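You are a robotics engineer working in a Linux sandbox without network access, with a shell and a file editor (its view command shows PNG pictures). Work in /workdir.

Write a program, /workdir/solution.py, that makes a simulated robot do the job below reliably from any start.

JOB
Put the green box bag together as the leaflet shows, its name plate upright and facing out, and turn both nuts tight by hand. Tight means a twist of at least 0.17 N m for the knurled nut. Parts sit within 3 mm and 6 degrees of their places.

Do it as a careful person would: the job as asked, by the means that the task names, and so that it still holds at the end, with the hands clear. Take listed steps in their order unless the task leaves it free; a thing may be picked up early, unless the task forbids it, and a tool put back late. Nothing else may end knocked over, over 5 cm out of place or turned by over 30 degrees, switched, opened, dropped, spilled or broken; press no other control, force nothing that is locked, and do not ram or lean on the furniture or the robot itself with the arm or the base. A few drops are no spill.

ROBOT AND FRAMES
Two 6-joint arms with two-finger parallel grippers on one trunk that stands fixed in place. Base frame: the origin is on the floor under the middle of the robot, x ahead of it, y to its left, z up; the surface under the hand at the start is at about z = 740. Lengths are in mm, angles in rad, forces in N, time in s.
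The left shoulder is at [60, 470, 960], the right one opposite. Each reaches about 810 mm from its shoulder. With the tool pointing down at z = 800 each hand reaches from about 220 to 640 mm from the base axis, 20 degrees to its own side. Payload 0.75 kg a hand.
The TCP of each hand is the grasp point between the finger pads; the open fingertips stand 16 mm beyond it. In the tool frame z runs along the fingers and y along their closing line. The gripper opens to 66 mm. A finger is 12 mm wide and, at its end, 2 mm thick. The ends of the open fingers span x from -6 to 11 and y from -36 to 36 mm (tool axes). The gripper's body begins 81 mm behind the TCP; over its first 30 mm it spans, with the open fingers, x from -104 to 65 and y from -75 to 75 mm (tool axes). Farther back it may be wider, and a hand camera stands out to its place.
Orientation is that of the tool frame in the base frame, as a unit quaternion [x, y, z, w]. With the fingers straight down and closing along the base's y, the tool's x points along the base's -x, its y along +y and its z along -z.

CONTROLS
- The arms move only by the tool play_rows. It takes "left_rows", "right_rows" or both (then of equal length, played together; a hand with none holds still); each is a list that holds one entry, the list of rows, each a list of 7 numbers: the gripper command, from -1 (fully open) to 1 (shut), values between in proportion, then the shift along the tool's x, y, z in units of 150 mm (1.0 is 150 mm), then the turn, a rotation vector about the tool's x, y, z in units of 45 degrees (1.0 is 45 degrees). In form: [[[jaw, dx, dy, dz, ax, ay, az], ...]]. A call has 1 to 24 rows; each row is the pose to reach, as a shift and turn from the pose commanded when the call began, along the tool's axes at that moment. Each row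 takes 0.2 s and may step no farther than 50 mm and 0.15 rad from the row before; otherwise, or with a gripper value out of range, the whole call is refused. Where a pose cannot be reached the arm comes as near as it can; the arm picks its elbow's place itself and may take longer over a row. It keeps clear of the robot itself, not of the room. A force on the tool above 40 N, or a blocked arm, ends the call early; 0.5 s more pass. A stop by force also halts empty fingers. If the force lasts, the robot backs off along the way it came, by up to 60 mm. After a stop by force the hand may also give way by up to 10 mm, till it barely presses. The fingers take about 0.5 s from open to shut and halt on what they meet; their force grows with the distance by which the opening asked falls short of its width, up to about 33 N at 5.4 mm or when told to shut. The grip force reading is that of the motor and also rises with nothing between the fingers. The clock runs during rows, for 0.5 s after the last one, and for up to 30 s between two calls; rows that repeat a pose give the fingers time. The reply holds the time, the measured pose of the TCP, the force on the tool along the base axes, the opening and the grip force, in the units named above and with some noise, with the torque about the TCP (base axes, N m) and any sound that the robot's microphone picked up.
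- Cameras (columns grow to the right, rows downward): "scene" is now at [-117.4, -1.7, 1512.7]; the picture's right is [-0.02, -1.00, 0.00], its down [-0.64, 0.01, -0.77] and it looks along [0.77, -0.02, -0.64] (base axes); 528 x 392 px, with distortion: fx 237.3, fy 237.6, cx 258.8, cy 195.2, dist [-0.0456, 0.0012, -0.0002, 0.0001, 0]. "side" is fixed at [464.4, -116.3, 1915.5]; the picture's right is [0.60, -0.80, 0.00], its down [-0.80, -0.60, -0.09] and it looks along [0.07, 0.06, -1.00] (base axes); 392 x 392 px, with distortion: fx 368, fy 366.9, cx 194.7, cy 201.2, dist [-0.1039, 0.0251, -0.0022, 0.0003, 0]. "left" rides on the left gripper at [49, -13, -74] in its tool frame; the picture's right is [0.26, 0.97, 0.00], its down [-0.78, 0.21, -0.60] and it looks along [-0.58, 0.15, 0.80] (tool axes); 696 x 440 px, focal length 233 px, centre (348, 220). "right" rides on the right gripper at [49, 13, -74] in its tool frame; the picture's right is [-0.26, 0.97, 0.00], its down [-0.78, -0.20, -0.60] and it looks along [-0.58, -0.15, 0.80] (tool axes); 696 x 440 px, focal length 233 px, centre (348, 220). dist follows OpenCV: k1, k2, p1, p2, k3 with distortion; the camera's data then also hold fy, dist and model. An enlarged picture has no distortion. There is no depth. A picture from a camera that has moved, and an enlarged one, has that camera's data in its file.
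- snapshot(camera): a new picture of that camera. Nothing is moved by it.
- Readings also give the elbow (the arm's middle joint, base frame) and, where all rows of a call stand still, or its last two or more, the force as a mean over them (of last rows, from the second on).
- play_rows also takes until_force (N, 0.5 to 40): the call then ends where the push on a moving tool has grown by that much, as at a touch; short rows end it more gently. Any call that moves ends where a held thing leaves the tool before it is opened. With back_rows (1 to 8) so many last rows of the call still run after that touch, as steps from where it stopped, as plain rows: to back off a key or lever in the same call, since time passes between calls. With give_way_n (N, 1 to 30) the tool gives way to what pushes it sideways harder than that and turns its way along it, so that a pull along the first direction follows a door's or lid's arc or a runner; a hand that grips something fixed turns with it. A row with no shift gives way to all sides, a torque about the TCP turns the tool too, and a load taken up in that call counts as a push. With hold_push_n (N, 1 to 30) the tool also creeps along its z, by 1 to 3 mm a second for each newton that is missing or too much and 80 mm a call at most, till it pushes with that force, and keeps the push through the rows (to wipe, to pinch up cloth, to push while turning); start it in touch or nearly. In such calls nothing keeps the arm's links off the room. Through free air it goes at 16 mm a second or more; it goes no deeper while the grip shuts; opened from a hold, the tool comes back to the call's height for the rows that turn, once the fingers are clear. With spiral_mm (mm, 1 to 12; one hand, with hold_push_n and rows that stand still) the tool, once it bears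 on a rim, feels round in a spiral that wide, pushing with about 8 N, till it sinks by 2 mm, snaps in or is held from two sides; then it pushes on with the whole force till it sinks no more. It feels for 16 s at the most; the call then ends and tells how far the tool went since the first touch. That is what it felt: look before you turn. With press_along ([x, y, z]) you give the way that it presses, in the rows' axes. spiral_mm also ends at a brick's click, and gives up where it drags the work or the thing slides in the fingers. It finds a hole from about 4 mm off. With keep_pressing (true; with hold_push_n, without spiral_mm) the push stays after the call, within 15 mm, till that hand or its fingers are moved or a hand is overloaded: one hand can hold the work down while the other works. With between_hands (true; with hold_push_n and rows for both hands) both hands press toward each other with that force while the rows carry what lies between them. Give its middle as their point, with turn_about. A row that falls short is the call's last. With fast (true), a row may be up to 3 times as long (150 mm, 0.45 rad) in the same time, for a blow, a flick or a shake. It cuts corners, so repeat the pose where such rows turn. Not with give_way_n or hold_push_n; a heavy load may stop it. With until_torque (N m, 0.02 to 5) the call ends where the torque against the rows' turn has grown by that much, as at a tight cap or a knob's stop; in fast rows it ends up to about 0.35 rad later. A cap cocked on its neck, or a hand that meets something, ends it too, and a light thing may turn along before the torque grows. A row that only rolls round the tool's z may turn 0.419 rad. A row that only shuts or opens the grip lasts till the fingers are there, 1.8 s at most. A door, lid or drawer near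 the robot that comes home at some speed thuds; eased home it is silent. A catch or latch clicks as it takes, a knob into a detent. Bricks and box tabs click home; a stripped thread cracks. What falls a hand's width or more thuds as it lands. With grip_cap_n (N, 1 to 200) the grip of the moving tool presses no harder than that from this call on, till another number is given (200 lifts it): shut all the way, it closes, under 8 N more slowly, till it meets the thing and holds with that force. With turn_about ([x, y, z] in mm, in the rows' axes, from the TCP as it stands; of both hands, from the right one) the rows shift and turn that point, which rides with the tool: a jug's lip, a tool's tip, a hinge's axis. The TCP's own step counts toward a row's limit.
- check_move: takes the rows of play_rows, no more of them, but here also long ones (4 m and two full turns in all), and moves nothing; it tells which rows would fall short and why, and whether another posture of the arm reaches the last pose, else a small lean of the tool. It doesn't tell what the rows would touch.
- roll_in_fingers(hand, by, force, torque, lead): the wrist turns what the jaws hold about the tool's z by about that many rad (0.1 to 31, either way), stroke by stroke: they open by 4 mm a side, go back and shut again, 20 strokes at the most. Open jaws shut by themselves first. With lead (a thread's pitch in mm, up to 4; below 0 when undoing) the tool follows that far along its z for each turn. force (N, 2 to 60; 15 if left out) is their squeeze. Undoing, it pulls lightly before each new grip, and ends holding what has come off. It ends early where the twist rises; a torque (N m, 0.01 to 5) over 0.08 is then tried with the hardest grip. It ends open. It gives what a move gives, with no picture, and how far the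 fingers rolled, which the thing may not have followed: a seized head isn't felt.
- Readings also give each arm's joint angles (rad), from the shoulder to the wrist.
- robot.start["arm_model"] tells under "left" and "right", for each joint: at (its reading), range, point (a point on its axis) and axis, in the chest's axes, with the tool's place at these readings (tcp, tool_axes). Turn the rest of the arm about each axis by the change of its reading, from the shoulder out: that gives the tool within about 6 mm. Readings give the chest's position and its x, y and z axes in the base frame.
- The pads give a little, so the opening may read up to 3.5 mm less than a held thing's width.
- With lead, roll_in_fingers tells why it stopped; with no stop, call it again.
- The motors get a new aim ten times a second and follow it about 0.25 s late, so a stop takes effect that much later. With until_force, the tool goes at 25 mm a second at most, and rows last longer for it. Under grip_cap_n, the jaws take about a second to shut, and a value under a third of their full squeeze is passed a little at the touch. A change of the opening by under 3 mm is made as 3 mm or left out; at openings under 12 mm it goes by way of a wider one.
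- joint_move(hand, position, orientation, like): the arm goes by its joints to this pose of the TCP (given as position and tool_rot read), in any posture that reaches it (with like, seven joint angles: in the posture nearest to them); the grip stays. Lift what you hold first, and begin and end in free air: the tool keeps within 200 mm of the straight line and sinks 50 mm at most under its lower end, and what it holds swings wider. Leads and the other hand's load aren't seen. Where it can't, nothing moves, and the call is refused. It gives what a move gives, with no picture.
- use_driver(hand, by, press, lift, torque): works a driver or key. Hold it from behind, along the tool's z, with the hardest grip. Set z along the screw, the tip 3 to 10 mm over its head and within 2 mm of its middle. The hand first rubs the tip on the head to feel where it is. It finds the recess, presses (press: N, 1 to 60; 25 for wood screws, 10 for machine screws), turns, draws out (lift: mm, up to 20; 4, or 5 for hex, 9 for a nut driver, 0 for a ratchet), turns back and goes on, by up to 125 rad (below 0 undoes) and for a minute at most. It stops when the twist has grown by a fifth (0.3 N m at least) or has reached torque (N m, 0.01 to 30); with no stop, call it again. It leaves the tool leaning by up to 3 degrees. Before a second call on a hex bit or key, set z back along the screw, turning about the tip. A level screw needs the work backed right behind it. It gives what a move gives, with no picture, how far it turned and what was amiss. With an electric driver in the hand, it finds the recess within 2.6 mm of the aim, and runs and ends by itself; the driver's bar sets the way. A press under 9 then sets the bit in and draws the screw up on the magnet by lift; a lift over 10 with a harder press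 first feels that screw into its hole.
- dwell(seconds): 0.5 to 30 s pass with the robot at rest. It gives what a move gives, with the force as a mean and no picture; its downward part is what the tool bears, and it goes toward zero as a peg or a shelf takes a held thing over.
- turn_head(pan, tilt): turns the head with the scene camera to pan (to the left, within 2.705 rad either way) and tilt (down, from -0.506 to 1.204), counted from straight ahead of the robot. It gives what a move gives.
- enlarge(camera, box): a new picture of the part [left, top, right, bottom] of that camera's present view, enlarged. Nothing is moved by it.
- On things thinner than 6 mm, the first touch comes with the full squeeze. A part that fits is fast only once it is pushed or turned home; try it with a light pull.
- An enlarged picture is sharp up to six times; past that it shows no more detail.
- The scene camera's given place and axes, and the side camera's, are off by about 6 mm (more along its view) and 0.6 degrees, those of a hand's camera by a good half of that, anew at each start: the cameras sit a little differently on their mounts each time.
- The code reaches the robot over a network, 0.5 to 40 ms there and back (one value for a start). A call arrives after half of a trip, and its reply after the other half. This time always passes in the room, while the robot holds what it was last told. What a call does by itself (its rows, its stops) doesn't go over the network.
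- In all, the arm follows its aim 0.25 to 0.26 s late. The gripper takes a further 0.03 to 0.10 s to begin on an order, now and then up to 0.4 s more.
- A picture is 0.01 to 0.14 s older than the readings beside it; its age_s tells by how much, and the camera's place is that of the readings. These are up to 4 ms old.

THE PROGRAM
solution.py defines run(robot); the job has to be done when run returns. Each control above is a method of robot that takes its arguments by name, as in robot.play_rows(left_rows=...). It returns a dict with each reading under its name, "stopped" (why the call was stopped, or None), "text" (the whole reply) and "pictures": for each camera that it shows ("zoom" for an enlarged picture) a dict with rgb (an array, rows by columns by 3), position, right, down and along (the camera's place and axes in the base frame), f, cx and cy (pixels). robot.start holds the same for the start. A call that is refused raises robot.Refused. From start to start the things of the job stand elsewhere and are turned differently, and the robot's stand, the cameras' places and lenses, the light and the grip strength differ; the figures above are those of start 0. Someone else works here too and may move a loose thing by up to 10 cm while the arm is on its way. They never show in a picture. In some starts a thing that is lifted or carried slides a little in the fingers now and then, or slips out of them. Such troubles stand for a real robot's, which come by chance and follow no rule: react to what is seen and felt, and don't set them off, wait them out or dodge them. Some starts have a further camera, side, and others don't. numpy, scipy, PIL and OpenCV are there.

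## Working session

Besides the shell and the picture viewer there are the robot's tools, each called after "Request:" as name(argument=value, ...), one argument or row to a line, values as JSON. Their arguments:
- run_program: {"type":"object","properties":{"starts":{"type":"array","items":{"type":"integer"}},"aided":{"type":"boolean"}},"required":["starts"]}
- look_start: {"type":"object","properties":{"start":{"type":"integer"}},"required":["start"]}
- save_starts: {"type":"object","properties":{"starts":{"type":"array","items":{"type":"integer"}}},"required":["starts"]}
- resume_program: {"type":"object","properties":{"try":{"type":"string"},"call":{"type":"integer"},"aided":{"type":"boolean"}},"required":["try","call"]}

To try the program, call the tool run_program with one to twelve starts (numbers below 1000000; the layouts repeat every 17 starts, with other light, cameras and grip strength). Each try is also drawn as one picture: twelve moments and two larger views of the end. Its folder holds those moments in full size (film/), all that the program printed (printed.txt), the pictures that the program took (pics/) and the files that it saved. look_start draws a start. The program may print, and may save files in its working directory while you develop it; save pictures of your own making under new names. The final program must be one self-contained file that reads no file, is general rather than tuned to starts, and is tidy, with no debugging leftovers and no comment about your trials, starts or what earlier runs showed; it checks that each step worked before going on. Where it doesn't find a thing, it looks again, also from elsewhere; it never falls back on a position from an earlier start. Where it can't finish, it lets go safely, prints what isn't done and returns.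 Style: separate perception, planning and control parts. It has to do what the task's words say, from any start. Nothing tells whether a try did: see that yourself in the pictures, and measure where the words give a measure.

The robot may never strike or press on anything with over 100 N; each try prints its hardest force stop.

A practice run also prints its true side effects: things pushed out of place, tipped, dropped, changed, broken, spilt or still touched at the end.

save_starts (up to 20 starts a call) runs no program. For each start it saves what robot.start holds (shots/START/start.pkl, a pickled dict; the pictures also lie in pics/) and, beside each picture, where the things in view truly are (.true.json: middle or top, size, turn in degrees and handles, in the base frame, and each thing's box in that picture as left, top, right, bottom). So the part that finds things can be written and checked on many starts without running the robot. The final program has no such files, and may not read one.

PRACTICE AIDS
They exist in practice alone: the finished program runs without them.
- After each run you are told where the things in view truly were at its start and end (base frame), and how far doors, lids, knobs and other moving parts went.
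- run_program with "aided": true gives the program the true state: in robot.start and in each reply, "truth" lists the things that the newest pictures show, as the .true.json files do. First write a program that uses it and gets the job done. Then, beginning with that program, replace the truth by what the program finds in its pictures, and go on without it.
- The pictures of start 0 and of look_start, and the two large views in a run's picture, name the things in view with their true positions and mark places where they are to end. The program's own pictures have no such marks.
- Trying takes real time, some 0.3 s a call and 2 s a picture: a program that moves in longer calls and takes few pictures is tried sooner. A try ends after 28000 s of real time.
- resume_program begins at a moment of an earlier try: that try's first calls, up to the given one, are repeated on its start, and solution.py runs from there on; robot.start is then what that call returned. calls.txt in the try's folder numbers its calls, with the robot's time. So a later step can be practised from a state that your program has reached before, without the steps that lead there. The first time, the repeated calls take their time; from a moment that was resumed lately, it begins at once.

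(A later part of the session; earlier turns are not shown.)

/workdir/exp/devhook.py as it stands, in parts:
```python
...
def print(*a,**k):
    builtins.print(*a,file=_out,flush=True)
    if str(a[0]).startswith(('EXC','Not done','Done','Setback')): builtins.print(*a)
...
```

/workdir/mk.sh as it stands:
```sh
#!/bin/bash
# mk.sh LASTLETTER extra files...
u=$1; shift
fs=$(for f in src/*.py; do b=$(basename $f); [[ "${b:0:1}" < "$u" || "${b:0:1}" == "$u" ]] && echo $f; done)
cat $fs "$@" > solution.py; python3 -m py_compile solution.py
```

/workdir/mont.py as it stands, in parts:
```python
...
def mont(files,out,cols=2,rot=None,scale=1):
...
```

```bash
cd /workdir && cat runs/05[1289]_*/printed.txt runs/056_*/printed.txt runs/06*/printed.txt runs/05[268]_*/log.txt runs/06[01]*/log.txt 2>/dev/null | grep -c . ; for d in runs/05[12689]_* runs/06*; do f=$d/log.txt; [ -f $f ] || f=$d/printed.txt; grep "^Setback" $f | sed 's/in row [0-9]*//; s/left\|right/H/g; s/; the commanded.*//' | sort -u | sed "s|$| @${d:5:3}_${d:14}|"; done | awk -F'@' '{a[$1]=a[$1]" "$2; n[$1]++} END{for(k in a) print n[k], k, (n[k]<9?a[k]:"")}' | sort -rn | cut -c1-220
```

```text
29403
22 Setback: the H arm was stopped: stopped  (H hand): the held thing H the tool  
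6 Setback: the H hand doesn't see the washer 1   051_301 052_401 058_518 059_603 061_613 062_701
4 Setback: the plate isn't held the way that was planned   051_300 052_404 058_521 059_601
4 Setback: the H hand doesn't see the nut 2   051_307 052_409 056_503 059_611
4 Setback: the H hand doesn't see the lining   051_306 052_402 052_410 056_501
3 Setback: the lining can't be lined up with its place   051_311 052_403 061_611
3 Setback: the H hand doesn't see the washer 2   056_504 056_505 056_507
2 Setback: the plate isn't seen in its place   062_707 062_711
2 Setback: the lining isn't held the way that was planned   056_508 062_702
2 Setback: the H hand doesn't see the nut 1   051_309 058_525
1 Setback: the washer 2 isn't where it was   051_305
1 Setback: the washer 2 isn't held the way that was planned   056_507
1 Setback: the washer 2 isn't found   051_305
1 Setback: the plate and the bag are not both in sight   051_307
1 Setback: the nut 2 isn't where it was   056_504
1 Setback: the nut 2 isn't found   059_611
1 Setback: the H hand gets no proper hold of the plate   062_707
1 Setback: the H hand doesn't see the rim   059_609
1 Setback: the H hand doesn't see the bag   062_707
1 Setback: the H arm was stopped: stopped  (H hand): the force on the tool passed its limit at 56 N (the readings are from after the stop)   056_508
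1 Setback: the H arm was stopped: stopped  (H hand): the force on the tool passed its limit at 51 N (the readings are from after the stop)   056_508
1 Setback: the H arm was stopped: stopped  (H hand): the force on the tool passed its limit at 49 N (the readings are from after the stop)   056_508
1 Setback: the H arm was stopped: stopped  (H hand): the force on the tool passed its limit at 48 N (the readings are from after the stop)   056_508
1 Setback: the H arm was stopped: stopped  (H hand): the force on the tool passed its limit at 47 N (the readings are from after the stop)   056_508
1 Setback: the H arm was stopped: stopped  (H hand): the force on the tool passed its limit at 46 N (the readings are from after the stop)   056_508
1 Setback: the H arm was stopped: stopped  (H hand): the force on the tool passed its limit at 45 N (the readings are from after the stop)   056_508
1 Setback: the H arm was stopped: stopped  (H hand): the force on the tool passed its limit at 44 N (the readings are from after the stop)   056_508
1 Setback: the H arm was stopped: stopped  (H hand): the force on the tool passed its limit at 43 N (the readings are from after the stop)   056_508
1 Setback: the H arm was stopped: stopped  (H hand): the force on the tool passed its limit at 42 N (the readings are from after the stop)   056_508
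1 Setback: the H arm was stopped: stopped  (H hand): the force on the tool passed its limit at 41 N (the readings are from after the stop)   056_508
1 Setback: the H arm was stopped: stopped  (H hand): the force on the tool passed its limit at 40 N (the readings are from after the stop)   056_508
1 Setback: no hand gets at the nut 2   059_611
1 Setback: no hand gets at the lining   052_402
1 Setback: no hand gets at the handle   062_705
```

```bash
cd /workdir && cat src/k_control.py src/i_planning.py
```

```text
# =============================================================================
# Control: the arms
# =============================================================================

class Link:
    """Calls the robot, and hands each reply's readings to the world."""

    def __init__(self, robot, world):
        self.robot, self.world, self.last = robot, world, robot.start
        self._read(robot.start)

    def _read(self, reply):
        self.last = reply
        for hand in HANDS:
            q = np.delete(reply[hand + "_joint angles"], 2)
            slope = jacobian(hand, q)[:3]
            miss = reply[hand + "_position"] - forward(hand, q)[:3, 3]
            q = q + slope.T @ np.linalg.solve(slope @ slope.T + 150 ** 2 * np.eye(3), miss)
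            self.world.read(hand, q, reply[hand + "_finger_gap"])

    def call(self, control, **arguments):
        try:
            reply = getattr(self.robot, control)(**arguments)
        except self.robot.Refused as refusal:
            raise Setback(f"{control} was refused: {refusal}") from refusal
        if "left_joint angles" in reply:
            self._read(reply)
        return reply


class Arm:
    """The joints stop short of their command by their friction. That is made up for, and a pose is met best when
    every joint comes in from the same side each time."""

    FRICTION = np.array([2.3, 14, 4.5, 2.7, 2, 3.4]) / 1000
    RUN_UP = np.array([16, 20, 12, 22, 14, 22]) / 1000
    EASE_IN = (0.3, 0.55, 0.75, 0.88, 0.96, 1.0)
    FIRM_TOUCH = 15.0

    def __init__(self, link, world, hand):
        self.link, self.world, self.hand = link, world, hand
        self.command, self.opening = world.joints[hand], WIDEST
        self.sag, self.side = np.array([0, 18, 7, 0, 2, 0]) / 1000, np.ones(6)

    @property
    def tool(self):
        return self.world.place(self.hand)

    @property
    def gap(self):
        return self.world.gap[self.hand]

    @property
    def push(self):
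        """The force with which the tool bears down."""
        return self.link.last[self.hand + "_ft_force"][2]

    @property
    def twist(self):
        """The torque with which the wrist, pointing down, turns clockwise."""
        return self.link.last[self.hand + "_moment"][2]

    def _rows(self, commands):
        start = inverse(forward(self.hand, self.command))
        steps = [step_between(np.eye(4), start @ forward(self.hand, q)) for q in commands]
        jaw = 1 - 2 * self.opening / WIDEST
        return {self.hand + "_rows": [[[jaw, *(s[:3] / 150).tolist(), *(s[3:] / (45 * DEG)).tolist()] for s in steps]]}

    def _play(self, commands, **options):
        for first in range(0, len(commands), 24):
            part = commands[first:first + 24]
            reply = self.link.call("play_rows", **self._rows(part), **options)
            self.command = part[-1]
            if reply["stopped"] or np.abs(self.world.joints[self.hand] - self.command).max() > 0.15:
                self.command = self.world.joints[self.hand]
                reason = reply["stopped"] or "it doesn't follow"
                if "passed its limit" in reason:
                    raise Bump(f"the {self.hand} arm has met something")
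                raise Setback(f"the {self.hand} arm was stopped: {reason}")

    def _aim(self):
        """The joint angles that the present command is meant to give."""
        return self.command + self.sag - self.FRICTION * self.side

    def _commands(self, joints):
        """Commands that bring the joints to these angles one after another, in spite of sag and friction."""
        commands, before = [], self._aim()
        for q in joints:
            turning = (q - before) * self.side < -0.002
            self.side = np.where(turning, -self.side, self.side)
            before = np.where((q - before) * self.side > 0, q, before)
            commands.append(q - self.sag + self.FRICTION * self.side)
        return commands

    def _learn(self, rate):
        self.sag = self.sag + rate * (self.world.joints[self.hand] - self._aim())

    def _paced(self, path, pace):
        """Rows along a path of joint angles, starting and ending gently."""
        fine = np.vstack([np.linspace(a, b, int(np.abs(b - a).max() / 0.04) + 2) for a, b in zip(path, path[1:])])
        tools = [forward(self.hand, q) for q in fine]
        steps = np.array([step_between(a, b) for a, b in zip(tools, tools[1:])])
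        time = np.r_[0, np.cumsum(np.maximum(norm(steps[:, :3]), 290 * norm(steps[:, 3:])) / pace + 1e-9)]
        count = int(np.ceil(time[-1])) + 2
        rates = np.minimum(np.minimum(np.arange(1, count + 1), np.arange(count, 0, -1)), 3)
        rates = rates if 3 * time[-1] <= 1.05 * rates.sum() else np.insert(rates, count // 2, 3)
        at = np.cumsum(rates) / rates.sum() * time[-1]
        return list(np.array([np.interp(at, time, joint) for joint in fine.T]).T)

    def follow(self, path, pace=30.0, free=True, **options):
        self._play(self._commands(self._paced(path, pace)), **options)
        if free:
            self._learn(0.6)

    def line(self, *goals, pace=8.0, **options):
        """Goes straight to one pose after another."""
        start = self.world.tool_at(self.hand, self._aim())
        tools = [start]
        for a, b in zip((start, *goals), goals):
            step = step_between(a, b)
            count = int(max(norm(step[:3]), 200 * norm(step[3:])) / 15) + 1
            tools += [nudged(a, step * (k + 1) / count) for k in range(count)]
        self.follow([self.world.joints_for(self.hand, tool) for tool in tools], pace, free=False, **options)

    def _relax(self):
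        """Stops pushing on what the tool has met, but stays in touch."""
        self._play([self.command + self.world.joints[self.hand] - self._aim()] * 2)

    def sink(self, goal):
        """Goes straight to a pose, and makes up for it where the joints stop a little short without a touch."""
        along = unit(step_between(self.tool, goal)[:3])
        self.line(goal, pace=5)
        for _ in range(2):
            if 1.2 < step_between(self.tool, goal)[:3] @ along < 6 and self.push < 4.5:
                self._learn(0.8)
                self.line(goal, pace=5)
        if self.push > self.FIRM_TOUCH:
            self._relax()

    def lower(self, goal):
        """Goes straight down to a pose, or until what the hand holds bears on something. The joints' friction can
        feel like a touch, so only a second one is believed."""
        for _ in range(2):
            try:
                return self.line(goal, pace=3, until_force=self.FIRM_TOUCH)
            except Setback:
                self._relax()

    def move_by(self, way, pace):
        self.line(pose(way) @ self.world.tool_at(self.hand, self._aim()), pace=pace)

    def rise(self, by, pace=8.0):
        self.move_by(by * UP, pace)

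    def press(self, force, level):
        """Sinks in small steps until the tool is down at a level and pushes with a force; tells whether it does."""
        for _ in range(25):
            if self.push > force * (1 if self.tool[2, 3] < level + 2.5 else 2.5):
                return True
            self.rise(-1.5, 1.5)
        return False

    def rolled_to(self, angle):
        """The roll that brings the wrist to an angle from the middle of its range."""
        return angle + SIDE[self.hand] * self.command[5]

    def roll(self, angle, sink=0.0, step=0.14, **options):
        """Turns the tool about its own axis, sinking a little on the way; tells whether it got all the way round."""
        change = np.linalg.solve(jacobian(self.hand, self._aim()), [0, 0, -sink, 0, 0, 0])
        change[5] -= SIDE[self.hand] * angle
        count = int(abs(angle) / step) + 1
        commands = self.command + np.outer(np.arange(1, count + 1) / count, change)
        slack = (self.world.joints[self.hand] - self.command) * [1, 1, 1, 1, 1, 0]
        try:
            for part in np.array_split(commands, int(abs(angle) / 2.9) + 1):
                self._play(part, **options)
        except Setback:
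            self._play([self.command - slack])
            return False
        return True

    def unwind(self):
        """Takes the twist off the wrist."""
        self._play([np.r_[self.command[:5], self.world.joints[self.hand][5]]] * 2)

    def travel(self, goal):
        self.follow(Surroundings(self.world, self.hand).route(goal, max(self.gap, self.opening)))

    def get_clear(self):
        path = Surroundings(self.world, self.hand).way_out(self.gap)
        if len(path) > 1:
            self.follow(path, 10.0)

    def jump(self, q):
        """Goes by its joints through free air; this also tells the robot the command outright."""
        tool = forward(self.hand, q)
        self.link.call("joint_move", hand=self.hand, position=tool[:3, 3].tolist(),
                       orientation=Rotation.from_matrix(tool[:3, :3]).as_quat().tolist(),
                       like=np.insert(q, 2, 0).tolist())
        self.command = q

    def miss(self, goal, points, along):
        """How far points that ride on the tool are from where they should be: across a direction, and along it."""
        off = apply(self.tool, points) - apply(goal, points)
        return norm(off - np.outer(off @ along, along)).max(), np.abs(off @ along).max()

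    def settle(self, goal, points, along, tolerance, tries=10):
        """Comes in along a direction, again and again, until the points (tool frame) are where the goal has them."""
        q = self.world.joints_for(self.hand, goal)
        back = self.world.joints_for(self.hand, pose(-12 * along) @ goal)
        side = np.where(q - back < -0.003, -1.0, 1.0)
        run_up = back - side * self.RUN_UP
        for k in range(tries):
            self._play(self._commands(self._paced([self._aim(), back], 20) + [run_up]
                                      + [run_up + (q - run_up) * share for share in self.EASE_IN]))
            across, short = self.miss(goal, points, along)
            self._learn(0.85 if across > 2 or short > 3 else 0.4)
            if max(across / tolerance, short / 1.2) < 1 + 0.1 * k:
                return True
        return False

    def pause(self):
        self._play([self.command] * 3)

    def let_fingers_settle(self):
        for _ in range(5):
            before = self.gap
            self.pause()
            if abs(self.gap - before) < 0.5:
                return

    def open_to(self, opening):
        self.opening = min(opening, WIDEST)
        self.pause()

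    def shut(self, force):
        self.opening = 0.0
        self._play([self.command] * 5, grip_cap_n=force)


# =============================================================================
# Planning: keeping clear of things
# =============================================================================

CLEARANCE = 24.0
BACK_OF_TABLE = np.array([(780, y, z) for y in range(-350, 351, 10) for z in range(740, 1001, 20)], float)


def room_at_base(points):
    """How far the nearest of some points is in front of the robot's base plate, or above it."""
    return np.maximum(points[:, 0] - BASE_PLATE.high[0], points[:, 2] - BASE_PLATE.high[2]).min()


class Surroundings:
    """What one arm must keep clear of, as points."""

    def __init__(self, world, hand, leave_out=(), other_rolls=(0.0,)):
        self.world, self.hand = world, hand
        self.held = [(kind_of(name).shape, world.relative(hand, name)) for name in world.riding_on(hand)]
        bodies = world.bodies([name for name in world.things()
                               if name not in leave_out and name not in world.riding_on(hand)])
        tool = world.place(other(hand))
        bodies += arm_bodies(other(hand), world.joints[other(hand)], tool)[1:] + finger_bodies(tool, WIDEST)
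        bodies += [(HAND_BODY, tool @ pose(axes=rot_z(roll))) for roll in other_rolls]
        self.things = np.vstack([apply(place, shape.cloud) for shape, place in bodies] + [BACK_OF_TABLE])
        self.solids = [(shape, inverse(place)) for shape, place in bodies]

    def _distance(self, bodies, points, within):
        for shape, place in bodies:
            middle, radius = apply(place, (shape.low + shape.high) / 2), norm(shape.high - shape.low) / 2
            near = points[(np.abs(points - middle) < radius + within).all(1)]
            within = shape.distance(apply(inverse(place), near), within)
        return within

    def finger_room(self, tool, gap):
        fingers = finger_bodies(tool, gap)
        corners = np.vstack([apply(place, finger.hull) for finger, place in fingers])
        return min(self._distance(fingers, self.things, 30.0), room_at_base(corners))

    def cuts_in(self, points):
        """Whether any of the points is well inside a thing, or below the table."""
        return points[:, 2].min() < TABLE - 1.5 or any(
            shape.distance(apply(back, points), -1.0) < -1 for shape, back in self.solids
            if norm(apply(back, points[0]) - shape.middle) < norm(shape.high - shape.middle) + 90)

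    def body_room(self, tool, q):
        """Room round the hand's body and the forearm; the robot's base plate asks for more than things do."""
        bodies = arm_bodies(self.hand, q, tool)[:2]
        corners = apply(tool, HAND_BODY.points)
        return min(self._distance(bodies, self.things, 40.0), corners[:, 2].min() - TABLE, room_at_base(corners) - 5)

    def load_room(self, tool):
        return self._distance([(shape, tool @ local) for shape, local in self.held], self.things, 40.0)

    def cost(self, tool, gap, finger_room=2.0):
        """What speaks against having the tool here; infinite if it can't be."""
        q = self.world.joints_for(self.hand, tool)
        in_joints = room_in_joints(q)
        if in_joints < 0 or apply(tool, HAND_BODY.points)[:, 2].min() < TABLE + 7:
            return np.inf
        fingers = self.finger_room(tool, gap)
        body = self.body_room(tool, q) if fingers >= finger_room else 0
        if body < 7 or self.cuts_in(apply(tool, fingertips(gap))):
            return np.inf
        strain = 6 * max(0.25 - in_joints, 0) + 80 * max(q[1] - 1.15, 0) + 0.05 * abs(q[5])
        return strain + max(25 - body, 0) / 8 + max(6 - fingers, 0) / 8

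    def reaches(self, tool):
        return room_in_joints(self.world.joints_for(self.hand, tool)) >= 0

    def _raised(self, tool, by):
        """Joint angles for the tool raised, and drawn in or out as far as its reach asks."""
        inward = unit((SHOULDER[self.hand] - tool[:3, 3] + TOOL_LENGTH * tool[:3, 2]) * [1, 1, 0])
        choices = (self.world.joints_for(self.hand, pose(by * UP + way * inward) @ tool)
                   for way in (0, *range(8, 160, 8), *range(-15, -150, -15)))
        return next((q for q in choices if room_in_joints(q) >= 0), None)

    def _room(self, tool, q, gap):
        """The least room round the hand and its load."""
        points = np.vstack([apply(tool @ local, shape.points) for shape, local in self.held]
                           + [tool[None, :3, 3] + 16 * tool[:3, 2]])
        return min(self.finger_room(tool, gap), self.body_room(tool, q), self.load_room(tool), room_at_base(points),
                   points[:, 2].min() - TABLE)

    def _tightness(self, path, gap):
        """By how much (mm) a path comes closer to things than it should; near its ends it may be as close as they."""
        joints = np.vstack([np.linspace(a, b, int(np.abs(b - a).max() / 0.05) + 2) for a, b in zip(path, path[1:])])
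        tools = [self.world.tool_at(self.hand, q) for q in joints]
        room = np.array([self._room(tool, q, gap) for tool, q in zip(tools, joints)])
        wanted = np.full(len(room), CLEARANCE)
        for end in (0, -1):
            way = np.array([norm((tool[:3, 3] - tools[end][:3, 3])[:2]) for tool in tools])
            wanted = np.minimum(wanted, min(room[end], CLEARANCE) - 4 + 0.5 * way)
        return (wanted - room).max()

    def _lowest(self, tool, gap):
        """How low the tool can come straight down from a pose."""
        while self.reaches(raised(tool, -8)):
            spare = self._room(tool, self.world.joints_for(self.hand, tool), gap) - CLEARANCE - 2
            if spare < 2:
                break
            tool = raised(tool, -spare)
        return tool[2, 3]

    def _lowered(self, up, down, gap):
        """The way between two upright legs, as low as things allow."""
        tools = [self.world.tool_at(self.hand, q)
                 for q in np.linspace(up[-1], down[0], int(np.abs(down[0] - up[-1]).max() / 0.04) + 2)]
        way = np.r_[0, np.cumsum([max(norm(s[:3]), 120 * norm(s[3:])) for s in map(step_between, tools, tools[1:])])]
        legs = [[(q, self.world.tool_at(self.hand, q)[2, 3]) for q in leg] for leg in (up, down)]
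        lowest = np.array([self._lowest(tool, gap) for tool in tools])
        lowest[[0, -1]] = np.maximum(lowest[[0, -1]], (legs[0][0][1], legs[1][-1][1]))
        levels = (lowest - 2 * np.maximum(np.abs(way - way[:, None]) - 15, 0)).max(1)
        across = [self.world.joints_for(self.hand, raised(tool, min(z - tool[2, 3], 0)))
                  for tool, z in zip(tools, levels)]
        return [q for q, z in legs[0] if z <= levels[0]] + across + [q for q, z in legs[1] if z <= levels[-1]]

    def way_out(self, gap):
        """Joint angles that lead up from where the tool is, until the hand and its load are clear of things."""
        tool, path = self.world.place(self.hand), [self.world.joints[self.hand]]
        for q in (self._raised(tool, by) for by in range(10, 200, 10)):
            if q is None:
                break
            path.append(q)
            if self._room(self.world.tool_at(self.hand, q), q, gap) >= CLEARANCE:
                break
        return path

    def route(self, goal, gap):
        """Joint angles that lead to a pose: straight up, over everything, and straight down. A load is kept as
        low as things allow, so that a fall does little harm."""
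        world, hand = self.world, self.hand
        ends = (world.place(hand), world.joints[hand]), (goal, world.joints_for(hand, goal))
        best = np.inf, None, None
        for level in max(tool[2, 3] for tool, _ in ends) + np.arange(0, 260, 30):
            legs = [[q] + [self._raised(tool, by) for by in np.linspace(0, level - tool[2, 3], 6)[1:]]
                    for tool, q in ends]
            up, down = ([q for q in leg if q is not None] for leg in (legs[0], legs[1][::-1]))
            best = min(best, (self._tightness(up + down, gap), up, down), key=lambda way: way[0])
            if best[0] <= 0:
                break
        tightness, up, down = best
        if self.held:
            low = self._lowered(up, down, gap)
            if self._tightness(low, gap) <= max(tightness, 0) + 3:
                return low
        return up + down
```

```bash
cd /workdir && cat exp/devhook.py; cat res.py; cat ed.py; sed -n 1,105p src/d_robot.py | grep -n "BASE_PLATE" 
```

```text
import pickle,time,sys,os,traceback
np.set_printoptions(precision=2,suppress=True,linewidth=160)
import builtins
_out=open('log.txt','w')
def print(*a,**k):
    builtins.print(*a,file=_out,flush=True)
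    if str(a[0]).startswith(('EXC','Not done','Done','Setback')): builtins.print(*a)
LOG=[];MEAS=[];T0=time.time()
class Tap:
    def __init__(s,r): s._r=r;s.start=r.start;s.Refused=r.Refused;LOG.append(('start',{},r.start))
    def __getattr__(s,name):
        def f(**k):
            r=getattr(s._r,name)(**k);Tap.N+=1;LOG.append((name,k,r))
            if r.get('stopped'): print('  STOP',Tap.N,name,r['stopped'])
            t=r.get('text','')
            for l in t.split('\n'):
                if 'sound' in l.lower() or 'hear' in l.lower() or 'thud' in l or 'click' in l: print('  SOUND',Tap.N,l[:200])
            return r
        return f
Tap.N=0
_measure=World.measure
def measure_(self,picture,name):
    before=self.snapshot();j=dict(self.joints);g=dict(self.gap);a=self.relative(picture.camera,name)
    share=_measure(self,picture,name);b=self.relative(picture.camera,name)
    d=step_between(np.eye(4),inverse(a)@b)*[1,1,1,57.3,57.3,57.3]
    if share is not None:
        MEAS.append(dict(call=Tap.N,name=name,share=share,before=before[:3]+(np.diag(before[3]).astype(np.float32),),after=self.snapshot()[:3],joints=j,gap=g,lw=(self.shapes['lining'].low,self.shapes['lining'].high)))
        print(f'   m{len(MEAS)-1} c{Tap.N} {picture.camera[:-7]} f{picture.f:.0f} {name} {share:.2f}',' '.join(f'{x:.1f}' for x in d))
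    return share
World.measure=measure_
def _trace(cls,name,show=lambda s,a,r:''):
    fn=getattr(cls,name)
    def w(s,*a,**k):
        n=Tap.N;t=time.process_time()
        r=fn(s,*a,**k);print(f'{" " if cls is not Job else "== "}{name} c{n}-{Tap.N} {time.process_time()-t:.0f}s',show(s,a,r));return r
    setattr(cls,name,w)
_trace(Arm,'settle',lambda s,a,r:f"{r} miss {np.array(s.miss(*a[:3]))} sag {(s.sag*1000).round()}")
_trace(Hand,'take',lambda s,a,r:f"{a[0]} {s.name} lean {a[1].lean/DEG:.0f} gap {s.arm.gap} off {step_between(inverse(a[1].tool),s.world.relative(s.name,a[0]))*[1,1,1,57.3,57.3,57.3]}")
for _n in ('set_down','press_on','steady_bag'): _trace(Hand,_n,lambda s,a,r:f"{s.name} F {s.link.last[s.name+'_ft_force']}")
_trace(Insertion,'_engage',lambda s,a,r:f"{r} height {s.height():.1f}")
_trace(Insertion,'_sinks_to',lambda s,a,r:f"{r} {np.array(s.arm.miss(a[0],s.hand.underside(),-UP))} Fz {s.hand.link.last[s.hand.name+'_ft_force'][2]}")
_trace(ThreadStart,'_takes',lambda s,a,r:f"{r} height {s.height():.1f}")
_trace(NutTurning,'_take_anew',lambda s,a,r:f"nut {s.world.local[s.nut][2,3]-125:.1f} in hand {s.world.relative(s.hand.name,s.nut)[:3,3]} gap {s.arm.gap} bag {s.world.place('bag')[:2,3]} {yaw_of(s.world.place('bag'))/DEG:.1f}")
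_trace(NutTurning,'_turn_firmly',lambda s,a,r:f"in hand {s.world.relative(s.hand.name,s.nut)[:3,3]} gap {s.arm.gap} "+' '.join(f"{x*100:.0f}" for x in r))
_trace(Arm,'press',lambda s,a,r:f"{r} {s.link.last[s.hand+'_ft_force']} q-c {((s.world.joints[s.hand]-s.command)*1000).round()}")
_trace(Finder,'height_in_bag',lambda s,a,r:f"{a[0]} {r if r is None else round(r,1)}")
_score=Overview.score;SC=[]
def score_(s,b): r=_score(s,b);SC.append(r);return r
Overview.score=score_
_gone=Eyes._gone
def gone_(s,p,n):
    r=_gone(s,p,n)
    if SC and not isinstance(SC[-1],str): SC[-1]=f"{n[:2]}{SC[-1]*100:.0f}"
    return r
Eyes._gone=gone_
def _sc(s,a,r):
    t=' '.join(map(str,SC));SC.clear();return t+f" unknown {[n for n in THINGS if not s.world.knows(n)]}"
_trace(Eyes,'review_table',_sc)
for _n in ('survey','bring_bag','fit','tighten'): _trace(Job,_n,lambda s,a,r:f"{a} t={time.time()-T0:.0f} clock {s.link.last.get('clock')} "+(str(step_between(SEATS[a[0]],s.world.relative('bag',a[0]))*[1,1,1,57.3,57.3,57.3]) if a else ''))
def _pl(T): return f"{T[:3,3].round()} tilt {tilt_of(T)/DEG:.0f} yaw {yaw_of(T)/DEG:.0f}"
def _cy(c): return f"{c.hand} lean {c.grip.lean/DEG:.0f} pinch {c.grip.pinch.frame[:3,3]} w{c.grip.width} cost {c.cost:.1f} goal {_pl(c.goal)}" if c.hand else 'NONE'
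_trace(Eyes,'likely_spots',lambda s,a,r:f"{a[0]} near {s.world.last_place[a[0]][:3,3].round()} {r.round().tolist()}")
FG=[];_fg=Eyes._fit_guess
def fg_(s,n,p):
    global print
    pr=print;print=lambda *a,**k:None;k=len(MEAS);r=_fg(s,n,p);print=pr;del MEAS[k:];FG.append((sum(r),r[0],s.world.place(n)));return r
Eyes._fit_guess=fg_
def _id(s,a,r):
    t=' | '.join(f"m{m:.2f} e{e:.2f} t{tilt_of(T)/DEG:.0f}" for m,e,T in sorted(FG,key=lambda o:-o[0])[:3]);FG.clear()
    w=s.world;IDS.append(dict(call=Tap.N,name=a[0],ok=r,snap=w.snapshot(),last=w.last_place[a[0]],pics=[(p.call,p.readings) for p in a[1]]))
    return f"{a[0]} {r} {_pl(w.place(a[0])) if r else ''} unread {s.unread} {t}"
IDS=[];_trace(Eyes,'identify',_id)
_picture=Eyes.picture
def picture_(s,*a,**k): p=_picture(s,*a,**k);p.call=Tap.N;return p
Eyes.picture=picture_
_trace(Planner,'relay',lambda s,a,r:f"{s.name} picks {len(a[0])} {_cy(r)}")
_trace(Planner,'push',lambda s,a,r:f"{s.name} {r[0]} {r[2]} "+(f'slant {slant(r[1])/DEG:.0f} at {r[1][:3,3]}' if r[0] else ''))
_trace(Arm,'move_by',lambda s,a,r:f"{a[0]} {s.tool[:3,3]} F {s.link.last[s.hand+'_ft_force']}")
_trace(Planner,'anywhere',lambda s,a,r:f"{s.name} {_cy(r)}")
_trace(Job,'_seating',lambda s,a,r:f"{_cy(r)[:60]} slip {a[0].slip()[0]:.1f} {a[0].slip()[1]/DEG:.1f}")
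for _n,_f in list(READERS.items()):
    def _w(p,w,n,f=_f):
        r=f(p,w,n)
        if r[0] is not None: print('  READ',n,p.camera,'c',getattr(p,'call',0),[k for k,F in enumerate(kind_of(n).flips) if np.allclose(F,r[0])],r[1])
        return r
    READERS[_n]=_w
PLAY=[];_play=Arm._play
def play_(s,commands,**k):
    q0=s.world.joints[s.hand];c0=s.command
    try: _play(s,commands,**k)
    finally: PLAY.append(dict(call=Tap.N,hand=s.hand,q0=q0,c0=c0,commands=np.array(commands),q=s.world.joints[s.hand],side=s.side.copy(),sag=s.sag.copy(),by=sys._getframe(1).f_code.co_name,load=s.world.riding_on(s.hand)))
Arm._play=play_
STATES=[];RESUME=None
_persist=Job.persist
_locate=Job.locate
def locate_(job,name):
    _locate(job,name)
    if getattr(job,'tag',None): keep(job,job.tag)
Job.locate=locate_
def persist_(job,step,*a):
    job.tag=('' if step==job.fit else 'tighten ')+a[0] if a else None
    if a: keep(job,job.tag)
    return _persist(job,step,*a)
def keep(job,tag):
    w=job.world
    if not any(x.part for x in job.hands.values()): STATES.append(dict(call=Tap.N,tag=tag,snap=w.snapshot(),joints=dict(w.joints),gap=dict(w.gap),
        sets=(set(w.missed),set(w.upset),set(job.eyes.unread),dict(w.last_place)),arms={h:(x.arm.command,x.arm.opening,x.arm.sag,x.arm.side) for h,x in job.hands.items()},
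        whole={c:{k:v for k,v in p.__dict__.items() if k!='smooth'} for c,p in job.eyes.whole.items()}))
Job.persist=persist_
def resumed(robot):
    S=RESUME;Tap.N=S['call'];LOG.extend([('none',{},{})]*S['call'])
    job=Job.__new__(Job);w=job.world=World(np.eye(4));w.restore(S['snap']);w.joints=dict(S['joints']);w.gap=dict(S['gap'])
    job.link=Link(robot,w);e=job.eyes=Eyes.__new__(Eyes);e.link,e.world,e.whole=job.link,w,{}
    for c,d in S['whole'].items(): e.whole[c]=Picture.__new__(Picture);e.whole[c].__dict__.update(d)
    job.hands={h:Hand(job.link,w,e,h) for h in HANDS}
    for h,x in job.hands.items(): x.arm.command,x.arm.opening,x.arm.sag,x.arm.side=S['arms'][h]
    names=list(SEATS);job.failed_grips=[];job.insertions=0;job.finder=Finder(w,e,job.hands)
    w.missed,w.upset,e.unread,w.last_place=S.get('sets',(set(),set(),{'plate'},w.last_place))
    steps=[(job.fit,n,n) for n in names]+[(job.tighten,n,'tighten '+n) for n in NUTS];tags=[x[2] for x in steps]
    for f,n,_ in steps[tags.index(S['tag']):tags.index(S['until'])+1]:
        if not job.persist(f,n): print('Not done:',n);break
_run=run
def run(robot):
    try: (resumed if RESUME else _run)(Tap(robot))
    except Exception as e: print("EXC",repr(e),[f"{f.name}:{f.lineno}" for f in traceback.extract_tb(e.__traceback__) if f.name!="w"])
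    finally:
        for _,_,r in LOG:
            for p in (r.get('pictures') or {}).values(): p.pop('rgb',None)
        pickle.dump(dict(log=LOG,meas=MEAS,play=PLAY,states=STATES,ids=IDS),open('dev.pkl','wb'))
# res.py RUN tag|call|idN [until] [files]: builds a solution that resumes there
import sys,pickle,base64,zlib,subprocess
from dev import *
d=pickle.load(open(rundir(sys.argv[1])+'/dev.pkl','rb'));k=sys.argv[2]
if k.startswith('id'):
    load_src(globals(),'m');I=d['ids'][int(k[2:])];S=[s for s in d['states'] if s['call']<=I['call']][-1]
    w=World(np.eye(4));w.restore(I['snap']);L=Link.__new__(Link);L.world=w;w.joints=dict(S['joints']);w.gap=dict(S['gap'])
    L._read([r for n,a,r in d['log'][:I['call']+1] if 'left_joint angles' in r][-1])
    S.update(call=I['call'],snap=I['snap'],joints=w.joints,gap=w.gap,arms={h:(HOME[h],66.,*v[2:]) for h,v in S['arms'].items()})
else: S=[s for s in d['states'] if (s['call']>=int(k) if k.isdigit() else s['tag']==k)][0]
S['until']=sys.argv[3] if len(sys.argv)>3 else 'nut 2'
open('exp/resume.py','w').write('import zlib,base64\nRESUME=pickle.loads(zlib.decompress(base64.b64decode(%r)))\n'%base64.b64encode(zlib.compress(pickle.dumps(S))))
subprocess.run('./mk.sh m exp/devhook.py '+' '.join(sys.argv[4:])+' exp/resume.py',shell=True);print(rundir(sys.argv[1]),'call',S['call'],S['tag'])
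def sub(f,a,b):
    f=f if '/' in f else __import__('glob').glob(f'/workdir/src/{f}*')[0]
    s=open(f).read(); assert s.count(a)==1,(f,a,s.count(a)); open(f,'w').write(s.replace(a,b))
25:BASE_PLATE = Shape([("black", box((-150, 180), (-700, 700), (TABLE, 833)))], grain=8)
```

View /workdir/runs/062_start707/film.png

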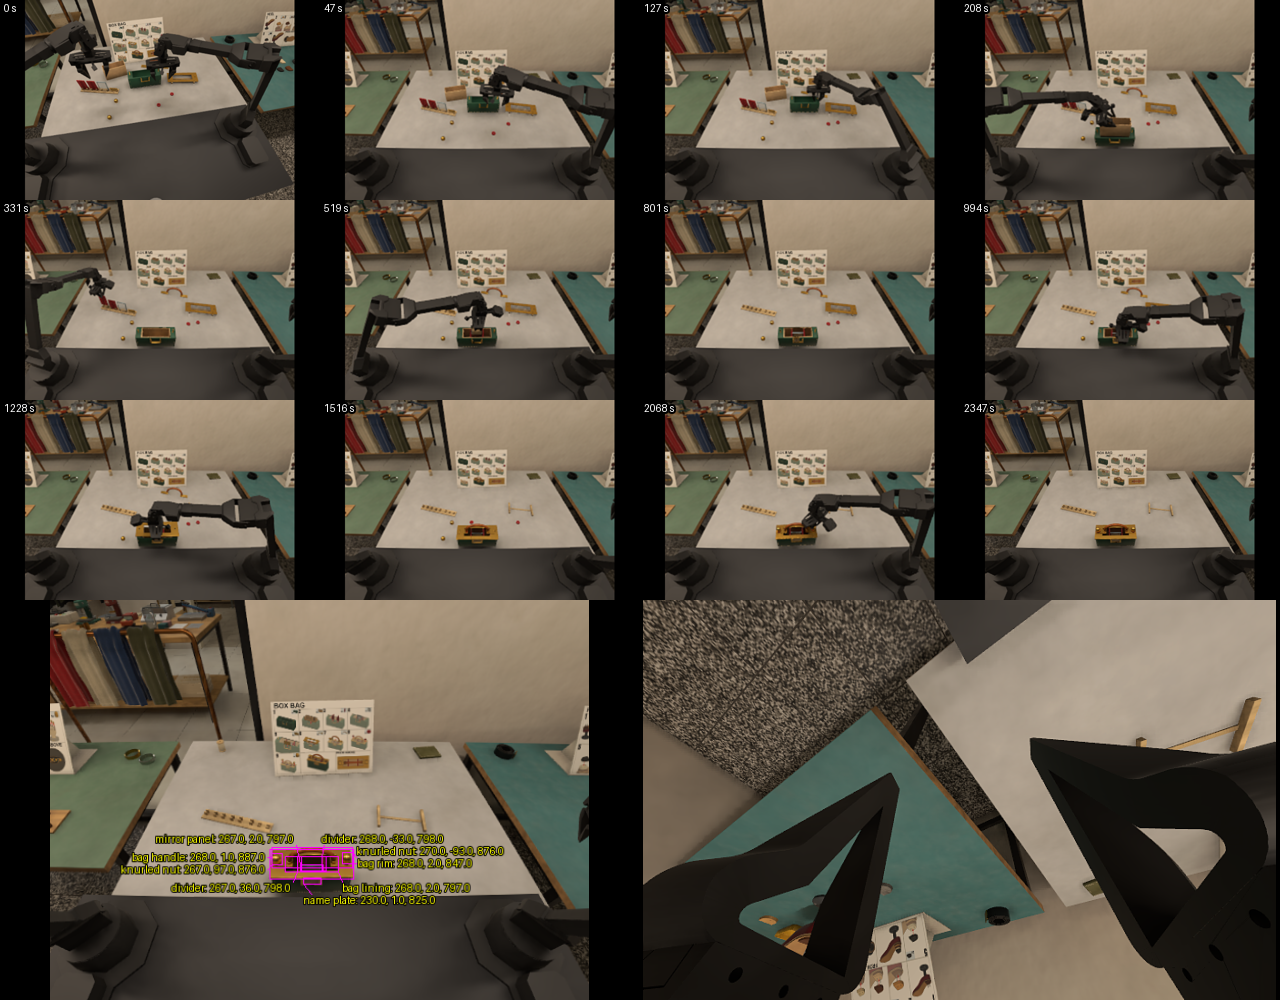

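```bash
cd /workdir && cat > calls.py <<'EOF'
import sys
s=''
for l in open(f'runs/{sys.argv[1]}/calls.txt'):
    w=l.split();n=int(w[0]);c={'play_rows':'.','enlarge':'e','snapshot':'s','joint_move':'J'}.get(w[3].strip(':,'),'?')
    s+=c+(f'{n} ' if c=='J' else '')+(f'[{n}!]' if len(w)>4 else '')
print(s)
EOF
for r in 705 707 711; do echo $r; python3 calls.py 062_start$r; done; awk 'NF>4' runs/062_start705/calls.txt | head -5
```

```text
705
?sJ3 J4 eeeeeeeeeee.se.s.s..J25 .s.s.s..J34 eee...e......e...e.e.....e..J63 eee...e...e..........e..J88 eeeeee...e....e...e.e........e.J120 eee...e....e...e.ee......ee......ee....ee...ee........J175 e..e..J182 eee...e...e...e.ee....ee...ee.........J221 eeee...e...e...e.ee....ee...ee.........J261 eeee...e.....e...e.ee...ee..ee........J300 eeee...e....e...e.ee....ee.ee....ee..ee....ee..ee....ee....ee.......ee...ee......J382 eeee...e..e...e......J404 .eeeee..e..J416 .e.J420 ee..e..J428 .e.J432 ...e...e...e.ee.....ee...ee.ee......J469 eeee...e.....e....e......J495 .eeeee..e..J507 ..e..J513 e..e..J520 ..e..J526 ...e......e....e.ee.....ee.....ee..........J570 .eeeee..e..J582 ..e..J588 eee..e..J597 ..e..J603 ..eeeee..e..J616 ..e..J622 eee..e..J631 ..e..J637 ..eeeee..e..J650 ..e..J656 eee..e..J665 ..e..J671 ..eeeee..e..J684 ..e..J690 eee..e..J699 ..e..J705 ..eeeee..e..J718 ..e..J724 eee..e..J733 ..e..J739 ..eeeee..e..J752 ..e..J758 ee..e..J766 ..e..J772 ..
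707
?sJ3 J4 eeeeeeeeeee.s.s.s..J24 .s.s.s..J33 eee...e...e...e.e......e..J60 eee...e....e.........e..J85 eeeeee...e...e...s.es.....es.es....es........es......es...es........J154 e..e..J161 eee...e......e...e..ee.....ee...ee.........J205 eeee...e....e...e..ee......ee...ee.........J249 eeee...e.....e....e.ee.....ee..ee........J291 eeee...e....e...e.ee......ee....ee.....ee..ee...ee......J348 e..eeeee..e..J362 ..e..J368 e..e..J375 ..e..J381 ...e.......e........J402 .eeeee..e..J414 ..e..J420 e..e..J427 ..e..J433 ...e......e........J453 .eeeee..e..J465 ..e..J471 ee..e..J479 ..e..J485 ...e.....e...e..e........J511 eeeee..e..J522 .e.J526 e..e..J533 ..e..J539 ...e...e...e..ee....ee....ee...ee......J579 eeee...e.......e...e..ee.......ee.ee......J622 eeee...e...e...e......J645 .eeeee..e..J657 .e.J661 e.e.J666 ..e..J672 ...e........e...e.ee.......ee.......ee...ee.ee......J725 eeee...e....e...e.e......e..J754 eee...e....e...e.ee...ee.ee......J788 eeee...e.....e...e..ee.....ee.ee......J827 eeeeee...e...e...e.ee....ee...ee.....e.....e......e......e......e......e......e.........J916 eeeee...e......e....e.e.......e..J950 eee...e...e...e..ee...ee...ee.....ee...J990 .eee..e.......e....e......e......e......e......e......e.........J1055 eee..e.......e......e...e......................e...e......................e...................J1150 ...J1154 .eee..e..........e.......e...............J1196 ...J1200 .
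711
?sJ3 J4 eeeeeeeeeee.s.s.s..J24 .s.s.s..J33 eee...e....e...e.e.....e..J60 eee...e....e...e.e.....e..J87 eee...e.......e.............e..J119 eeeeee...e....e...s.es........es.es...es........J168 e..e..J175 eee...e....e...e..ee..ee...ee.........J214 eeee...e...e...e..ee.ee...ee.........J252 eeee...e....e....e.ee.......ee..ee........J295 eeee...e....e...e.ee....ee....ee....ee.......ee...ee.ee...ee......J362 e..eeeee..e..J376 ..e..J382 ee..e..J390 ..e..J396 ...e...e...e.ee..ee....ee...ee.ee...ee......J441 eeee...e....e...e.e.....e..J469 eee..e...e....e..ee.....ee.ee......J505 eeee...e...e...e.ee.....ee.ee......J541 eeee...e......e...e.ee....ee.ee......J579 eeee...e...e...e..ee.ee..ee.ee......J616 eeeeee...e...e...e..ee..ee...ee.....e...e......e......e......e......e......e.........J702 eeeee...e.....e...e..e.......e..J735 eee...e......e...e..ee...ee...ee.....e........e......e......e......e......e......e.........J827 eee..e..........e........e......................e....e......................e.........e....................J935 ...J939 .eee..e........e......e....e...........J979 ...J983 .
```

```bash
cd /workdir && cat > exp/peek.py <<'EOF'
def run(robot):
    robot.enlarge(camera="scene", box=[214, 232, 302, 297])
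EOF
cp exp/peek.py solution.py
```

```text
(no output)
```

Request:
resume_program(
  try="062_start711",
  call=363,
)

```text
start 711: the program ran to its end; ended at 678 s after 1 calls; force stops 0; side effects: none; picture: runs/063_start711/film.png
truly, at the start (base frame, mm): bag lining middle [671.0, 134.0, 788.0], turned -54.0 degrees; divider middle [620.0, 475.0, 791.0], turned -101.0 degrees; divider middle [607.0, 408.0, 791.0], turned -101.0 degrees; mirror panel middle [593.0, 337.0, 790.0], turned -101.0 degrees; name plate middle [580.0, 271.0, 762.0], turned -101.0 degrees; bag rim middle [665.0, -121.0, 757.0], turned -71.0 degrees; bag handle middle [493.0, -237.0, 776.0], turned 59.0 degrees; leather washer middle [427.0, -32.0, 744.0], turned 15.0 degrees; leather washer middle [327.0, -136.0, 744.0], turned -129.0 degrees; knurled nut middle [365.0, 130.0, 751.0], turned 74.0 degrees; knurled nut middle [434.0, 414.0, 751.0], turned -30.0 degrees; box bag middle [516.0, 50.0, 807.0], turned -90.0 degrees
truly, at the end (base frame, mm): bag lining middle [267.0, 1.0, 797.0], turned -88.0 degrees; divider middle [266.0, 36.0, 798.0], turned 2.0 degrees; divider middle [268.0, -33.0, 798.0], turned 2.0 degrees; mirror panel middle [266.0, 2.0, 797.0], turned -88.0 degrees; name plate middle [229.0, -1.0, 847.0], turned -88.0 degrees; bag rim middle [665.0, -121.0, 757.0], turned -71.0 degrees; bag handle middle [493.0, -237.0, 776.0], turned 59.0 degrees; leather washer middle [427.0, -32.0, 744.0], turned 15.0 degrees; leather washer middle [403.0, 246.0, 744.0], turned -37.0 degrees; knurled nut middle [334.0, 246.0, 751.0], turned 104.0 degrees; knurled nut middle [434.0, 414.0, 751.0], turned -30.0 degrees
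```

```bash
cd /workdir && ls runs/063_start711/pics | tail -8; ls runs/063_start711/pics | wc -l; cat mont.py
```

```text
412_zoom.json
412_zoom.png
413_zoom.json
413_zoom.png
4
import sys
from PIL import Image, ImageDraw
def mont(files,out,cols=2,rot=None,scale=1):
    ims=[Image.open(f).convert('RGB') for f in files]
    ims=[i.rotate(180) if (rot if rot is not None else i.size==(696,440)) else i for i in ims]
    ims=[i.resize((int(i.width*scale),int(i.height*scale)),Image.LANCZOS) for i in ims]
    w=max(i.width for i in ims);h=max(i.height for i in ims)
    M=Image.new('RGB',(w*cols,h*((len(ims)+cols-1)//cols)))
    for k,i in enumerate(ims):
        ImageDraw.Draw(i).text((3,3),files[k].split('/')[-1],fill=(0,255,255))
        M.paste(i,(k%cols*w,k//cols*h))
    M.save(out)
if __name__=='__main__':
    import glob
    d=sys.argv[1];cols=int(sys.argv[2]);sc=float(sys.argv[3])
    d=glob.glob(f'runs/{d}*')[0]
    mont([glob.glob(f'{d}/pics/{int(n):03d}_*.png')[0] for n in sys.argv[4:]],'pics/m.png',cols,scale=sc)
```

```bash
cd /workdir && python3 mont.py 063 2 1.2 412 413
```

```text
(no output)
```

View /workdir/pics/m.png

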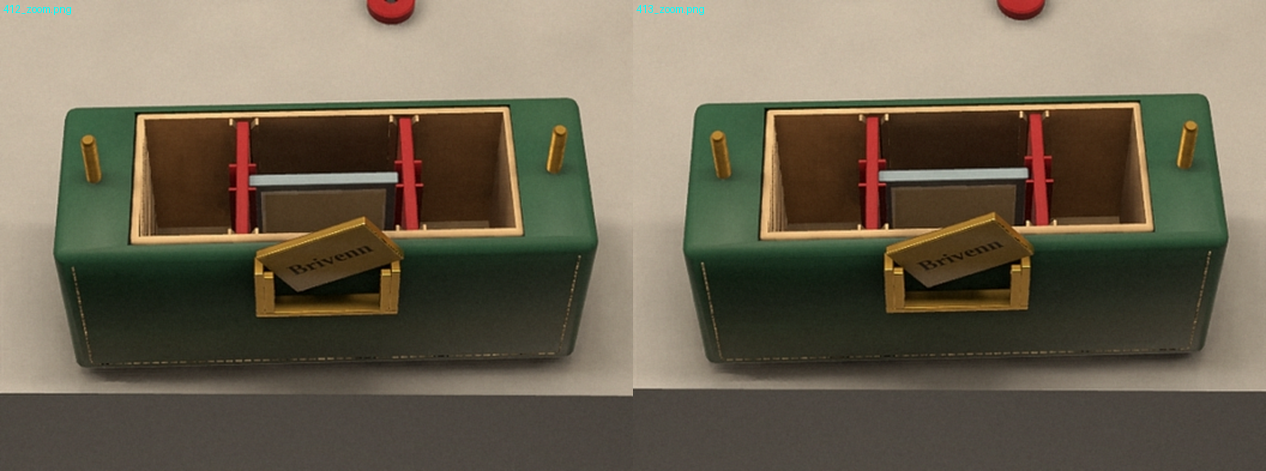

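Request:
resume_program(
  try="062_start711",
  call=355,
)

```text
start 711: the program ran to its end; ended at 661 s after 1 calls; force stops 0; side effects: bag plate is still touched; picture: runs/064_start711/film.png
truly, at the start (base frame, mm): bag lining middle [671.0, 134.0, 788.0], turned -54.0 degrees; divider middle [620.0, 475.0, 791.0], turned -101.0 degrees; divider middle [607.0, 408.0, 791.0], turned -101.0 degrees; mirror panel middle [593.0, 337.0, 790.0], turned -101.0 degrees; name plate middle [580.0, 271.0, 762.0], turned -101.0 degrees; bag rim middle [665.0, -121.0, 757.0], turned -71.0 degrees; bag handle middle [493.0, -237.0, 776.0], turned 59.0 degrees; leather washer middle [427.0, -32.0, 744.0], turned 15.0 degrees; leather washer middle [327.0, -136.0, 744.0], turned -129.0 degrees; knurled nut middle [365.0, 130.0, 751.0], turned 74.0 degrees; knurled nut middle [434.0, 414.0, 751.0], turned -30.0 degrees; box bag middle [516.0, 50.0, 807.0], turned -90.0 degrees
truly, at the end (base frame, mm): bag lining middle [267.0, 4.0, 797.0], turned -89.0 degrees; divider middle [266.0, 39.0, 798.0], turned 1.0 degrees; divider middle [267.0, -30.0, 798.0], turned 1.0 degrees; mirror panel middle [266.0, 4.0, 797.0], turned -89.0 degrees; name plate middle [228.0, 3.0, 851.0], turned -89.0 degrees; bag rim middle [665.0, -121.0, 757.0], turned -71.0 degrees; bag handle middle [493.0, -237.0, 776.0], turned 59.0 degrees; leather washer middle [427.0, -32.0, 744.0], turned 15.0 degrees; leather washer middle [403.0, 246.0, 744.0], turned -37.0 degrees; knurled nut middle [334.0, 246.0, 751.0], turned 104.0 degrees; knurled nut middle [434.0, 414.0, 751.0], turned -30.0 degrees; box bag middle [263.0, 4.0, 806.0], turned -89.0 degrees
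```

Request:
resume_program(
  try="062_start707",
  call=341,
)

```text
start 707: the program ran to its end; ended at 627 s after 1 calls; force stops 0; side effects: bag plate is still touched; picture: runs/065_start707/film.png
truly, at the start (base frame, mm): bag lining middle [644.0, 156.0, 788.0], turned -78.0 degrees; divider middle [536.0, 371.0, 791.0], turned -104.0 degrees; divider middle [519.0, 306.0, 791.0], turned -104.0 degrees; mirror panel middle [501.0, 236.0, 790.0], turned -104.0 degrees; name plate middle [484.0, 170.0, 762.0], turned -104.0 degrees; bag rim middle [518.0, -327.0, 757.0], turned -98.0 degrees; bag handle middle [679.0, -149.0, 776.0], turned -104.0 degrees; leather washer middle [319.0, -112.0, 744.0], turned -81.0 degrees; leather washer middle [390.0, -217.0, 744.0], turned 101.0 degrees; knurled nut middle [397.0, 160.0, 751.0], turned -116.0 degrees; knurled nut middle [281.0, 201.0, 751.0], turned 102.0 degrees; box bag middle [516.0, -50.0, 807.0], turned -90.0 degrees; rim rest middle [518.0, -327.0, 747.0], turned -98.0 degrees; panel holder middle [511.0, 273.0, 752.0], turned -104.0 degrees
truly, at the end (base frame, mm): bag lining middle [265.0, -8.0, 797.0], turned -89.0 degrees; divider middle [264.0, 27.0, 798.0], turned 1.0 degrees; divider middle [265.0, -42.0, 798.0], turned 1.0 degrees; mirror panel middle [264.0, -7.0, 797.0], turned -89.0 degrees; name plate middle [226.0, -12.0, 851.0], turned -91.0 degrees; bag rim middle [518.0, -327.0, 757.0], turned -98.0 degrees; bag handle middle [679.0, -149.0, 776.0], turned -104.0 degrees; leather washer middle [401.0, -284.0, 744.0], turned -112.0 degrees; leather washer middle [390.0, -217.0, 744.0], turned 101.0 degrees; knurled nut middle [397.0, 160.0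, 751.0], turned -116.0 degrees; knurled nut middle [281.0, 201.0, 751.0], turned 102.0 degrees; box bag middle [261.0, -8.0, 807.0], turned -89.0 degrees; panel holder middle [508.0, 273.0, 752.0], turned -105.0 degrees; rim rest middle [518.0, -327.0, 747.0], turned -98.0 degrees
```

Request:
resume_program(
  try="062_start707",
  call=349,
)

```text
start 707: the program ran to its end; ended at 643 s after 1 calls; force stops 0; side effects: none; picture: runs/066_start707/film.png
truly, at the start (base frame, mm): bag lining middle [644.0, 156.0, 788.0], turned -78.0 degrees; divider middle [536.0, 371.0, 791.0], turned -104.0 degrees; divider middle [519.0, 306.0, 791.0], turned -104.0 degrees; mirror panel middle [501.0, 236.0, 790.0], turned -104.0 degrees; name plate middle [484.0, 170.0, 762.0], turned -104.0 degrees; bag rim middle [518.0, -327.0, 757.0], turned -98.0 degrees; bag handle middle [679.0, -149.0, 776.0], turned -104.0 degrees; leather washer middle [319.0, -112.0, 744.0], turned -81.0 degrees; leather washer middle [390.0, -217.0, 744.0], turned 101.0 degrees; knurled nut middle [397.0, 160.0, 751.0], turned -116.0 degrees; knurled nut middle [281.0, 201.0, 751.0], turned 102.0 degrees; box bag middle [516.0, -50.0, 807.0], turned -90.0 degrees; rim rest middle [518.0, -327.0, 747.0], turned -98.0 degrees; panel holder middle [511.0, 273.0, 752.0], turned -104.0 degrees
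truly, at the end (base frame, mm): bag lining middle [265.0, -11.0, 797.0], turned -89.0 degrees; divider middle [265.0, 24.0, 798.0], turned 1.0 degrees; divider middle [266.0, -45.0, 798.0], turned 1.0 degrees; mirror panel middle [265.0, -10.0, 797.0], turned -89.0 degrees; name plate middle [227.0, -2.0, 835.0], turned -177.0 degrees; bag rim middle [518.0, -327.0, 757.0], turned -98.0 degrees; bag handle middle [679.0, -149.0, 776.0], turned -104.0 degrees; leather washer middle [401.0, -284.0, 744.0], turned -112.0 degrees; leather washer middle [390.0, -217.0, 744.0], turned 101.0 degrees; knurled nut middle [397.0, 160.0, 751.0], turned -116.0 degrees; knurled nut middle [281.0, 201.0, 751.0], turned 102.0 degrees
```

```bash
cd /workdir && python3 - <<'EOF'
from mont import *
import glob
fs=[f for r in ('064','065','066') for f in sorted(glob.glob(f'runs/{r}_*/pics/*.png'))]
print(fs);mont(fs[:5],'pics/m.png',2)
EOF
```

```text
['runs/064_start711/pics/403_zoom.png', 'runs/064_start711/pics/404_zoom.png', 'runs/065_start707/pics/388_zoom.png', 'runs/065_start707/pics/389_zoom.png', 'runs/066_start707/pics/398_zoom.png', 'runs/066_start707/pics/399_zoom.png']
```

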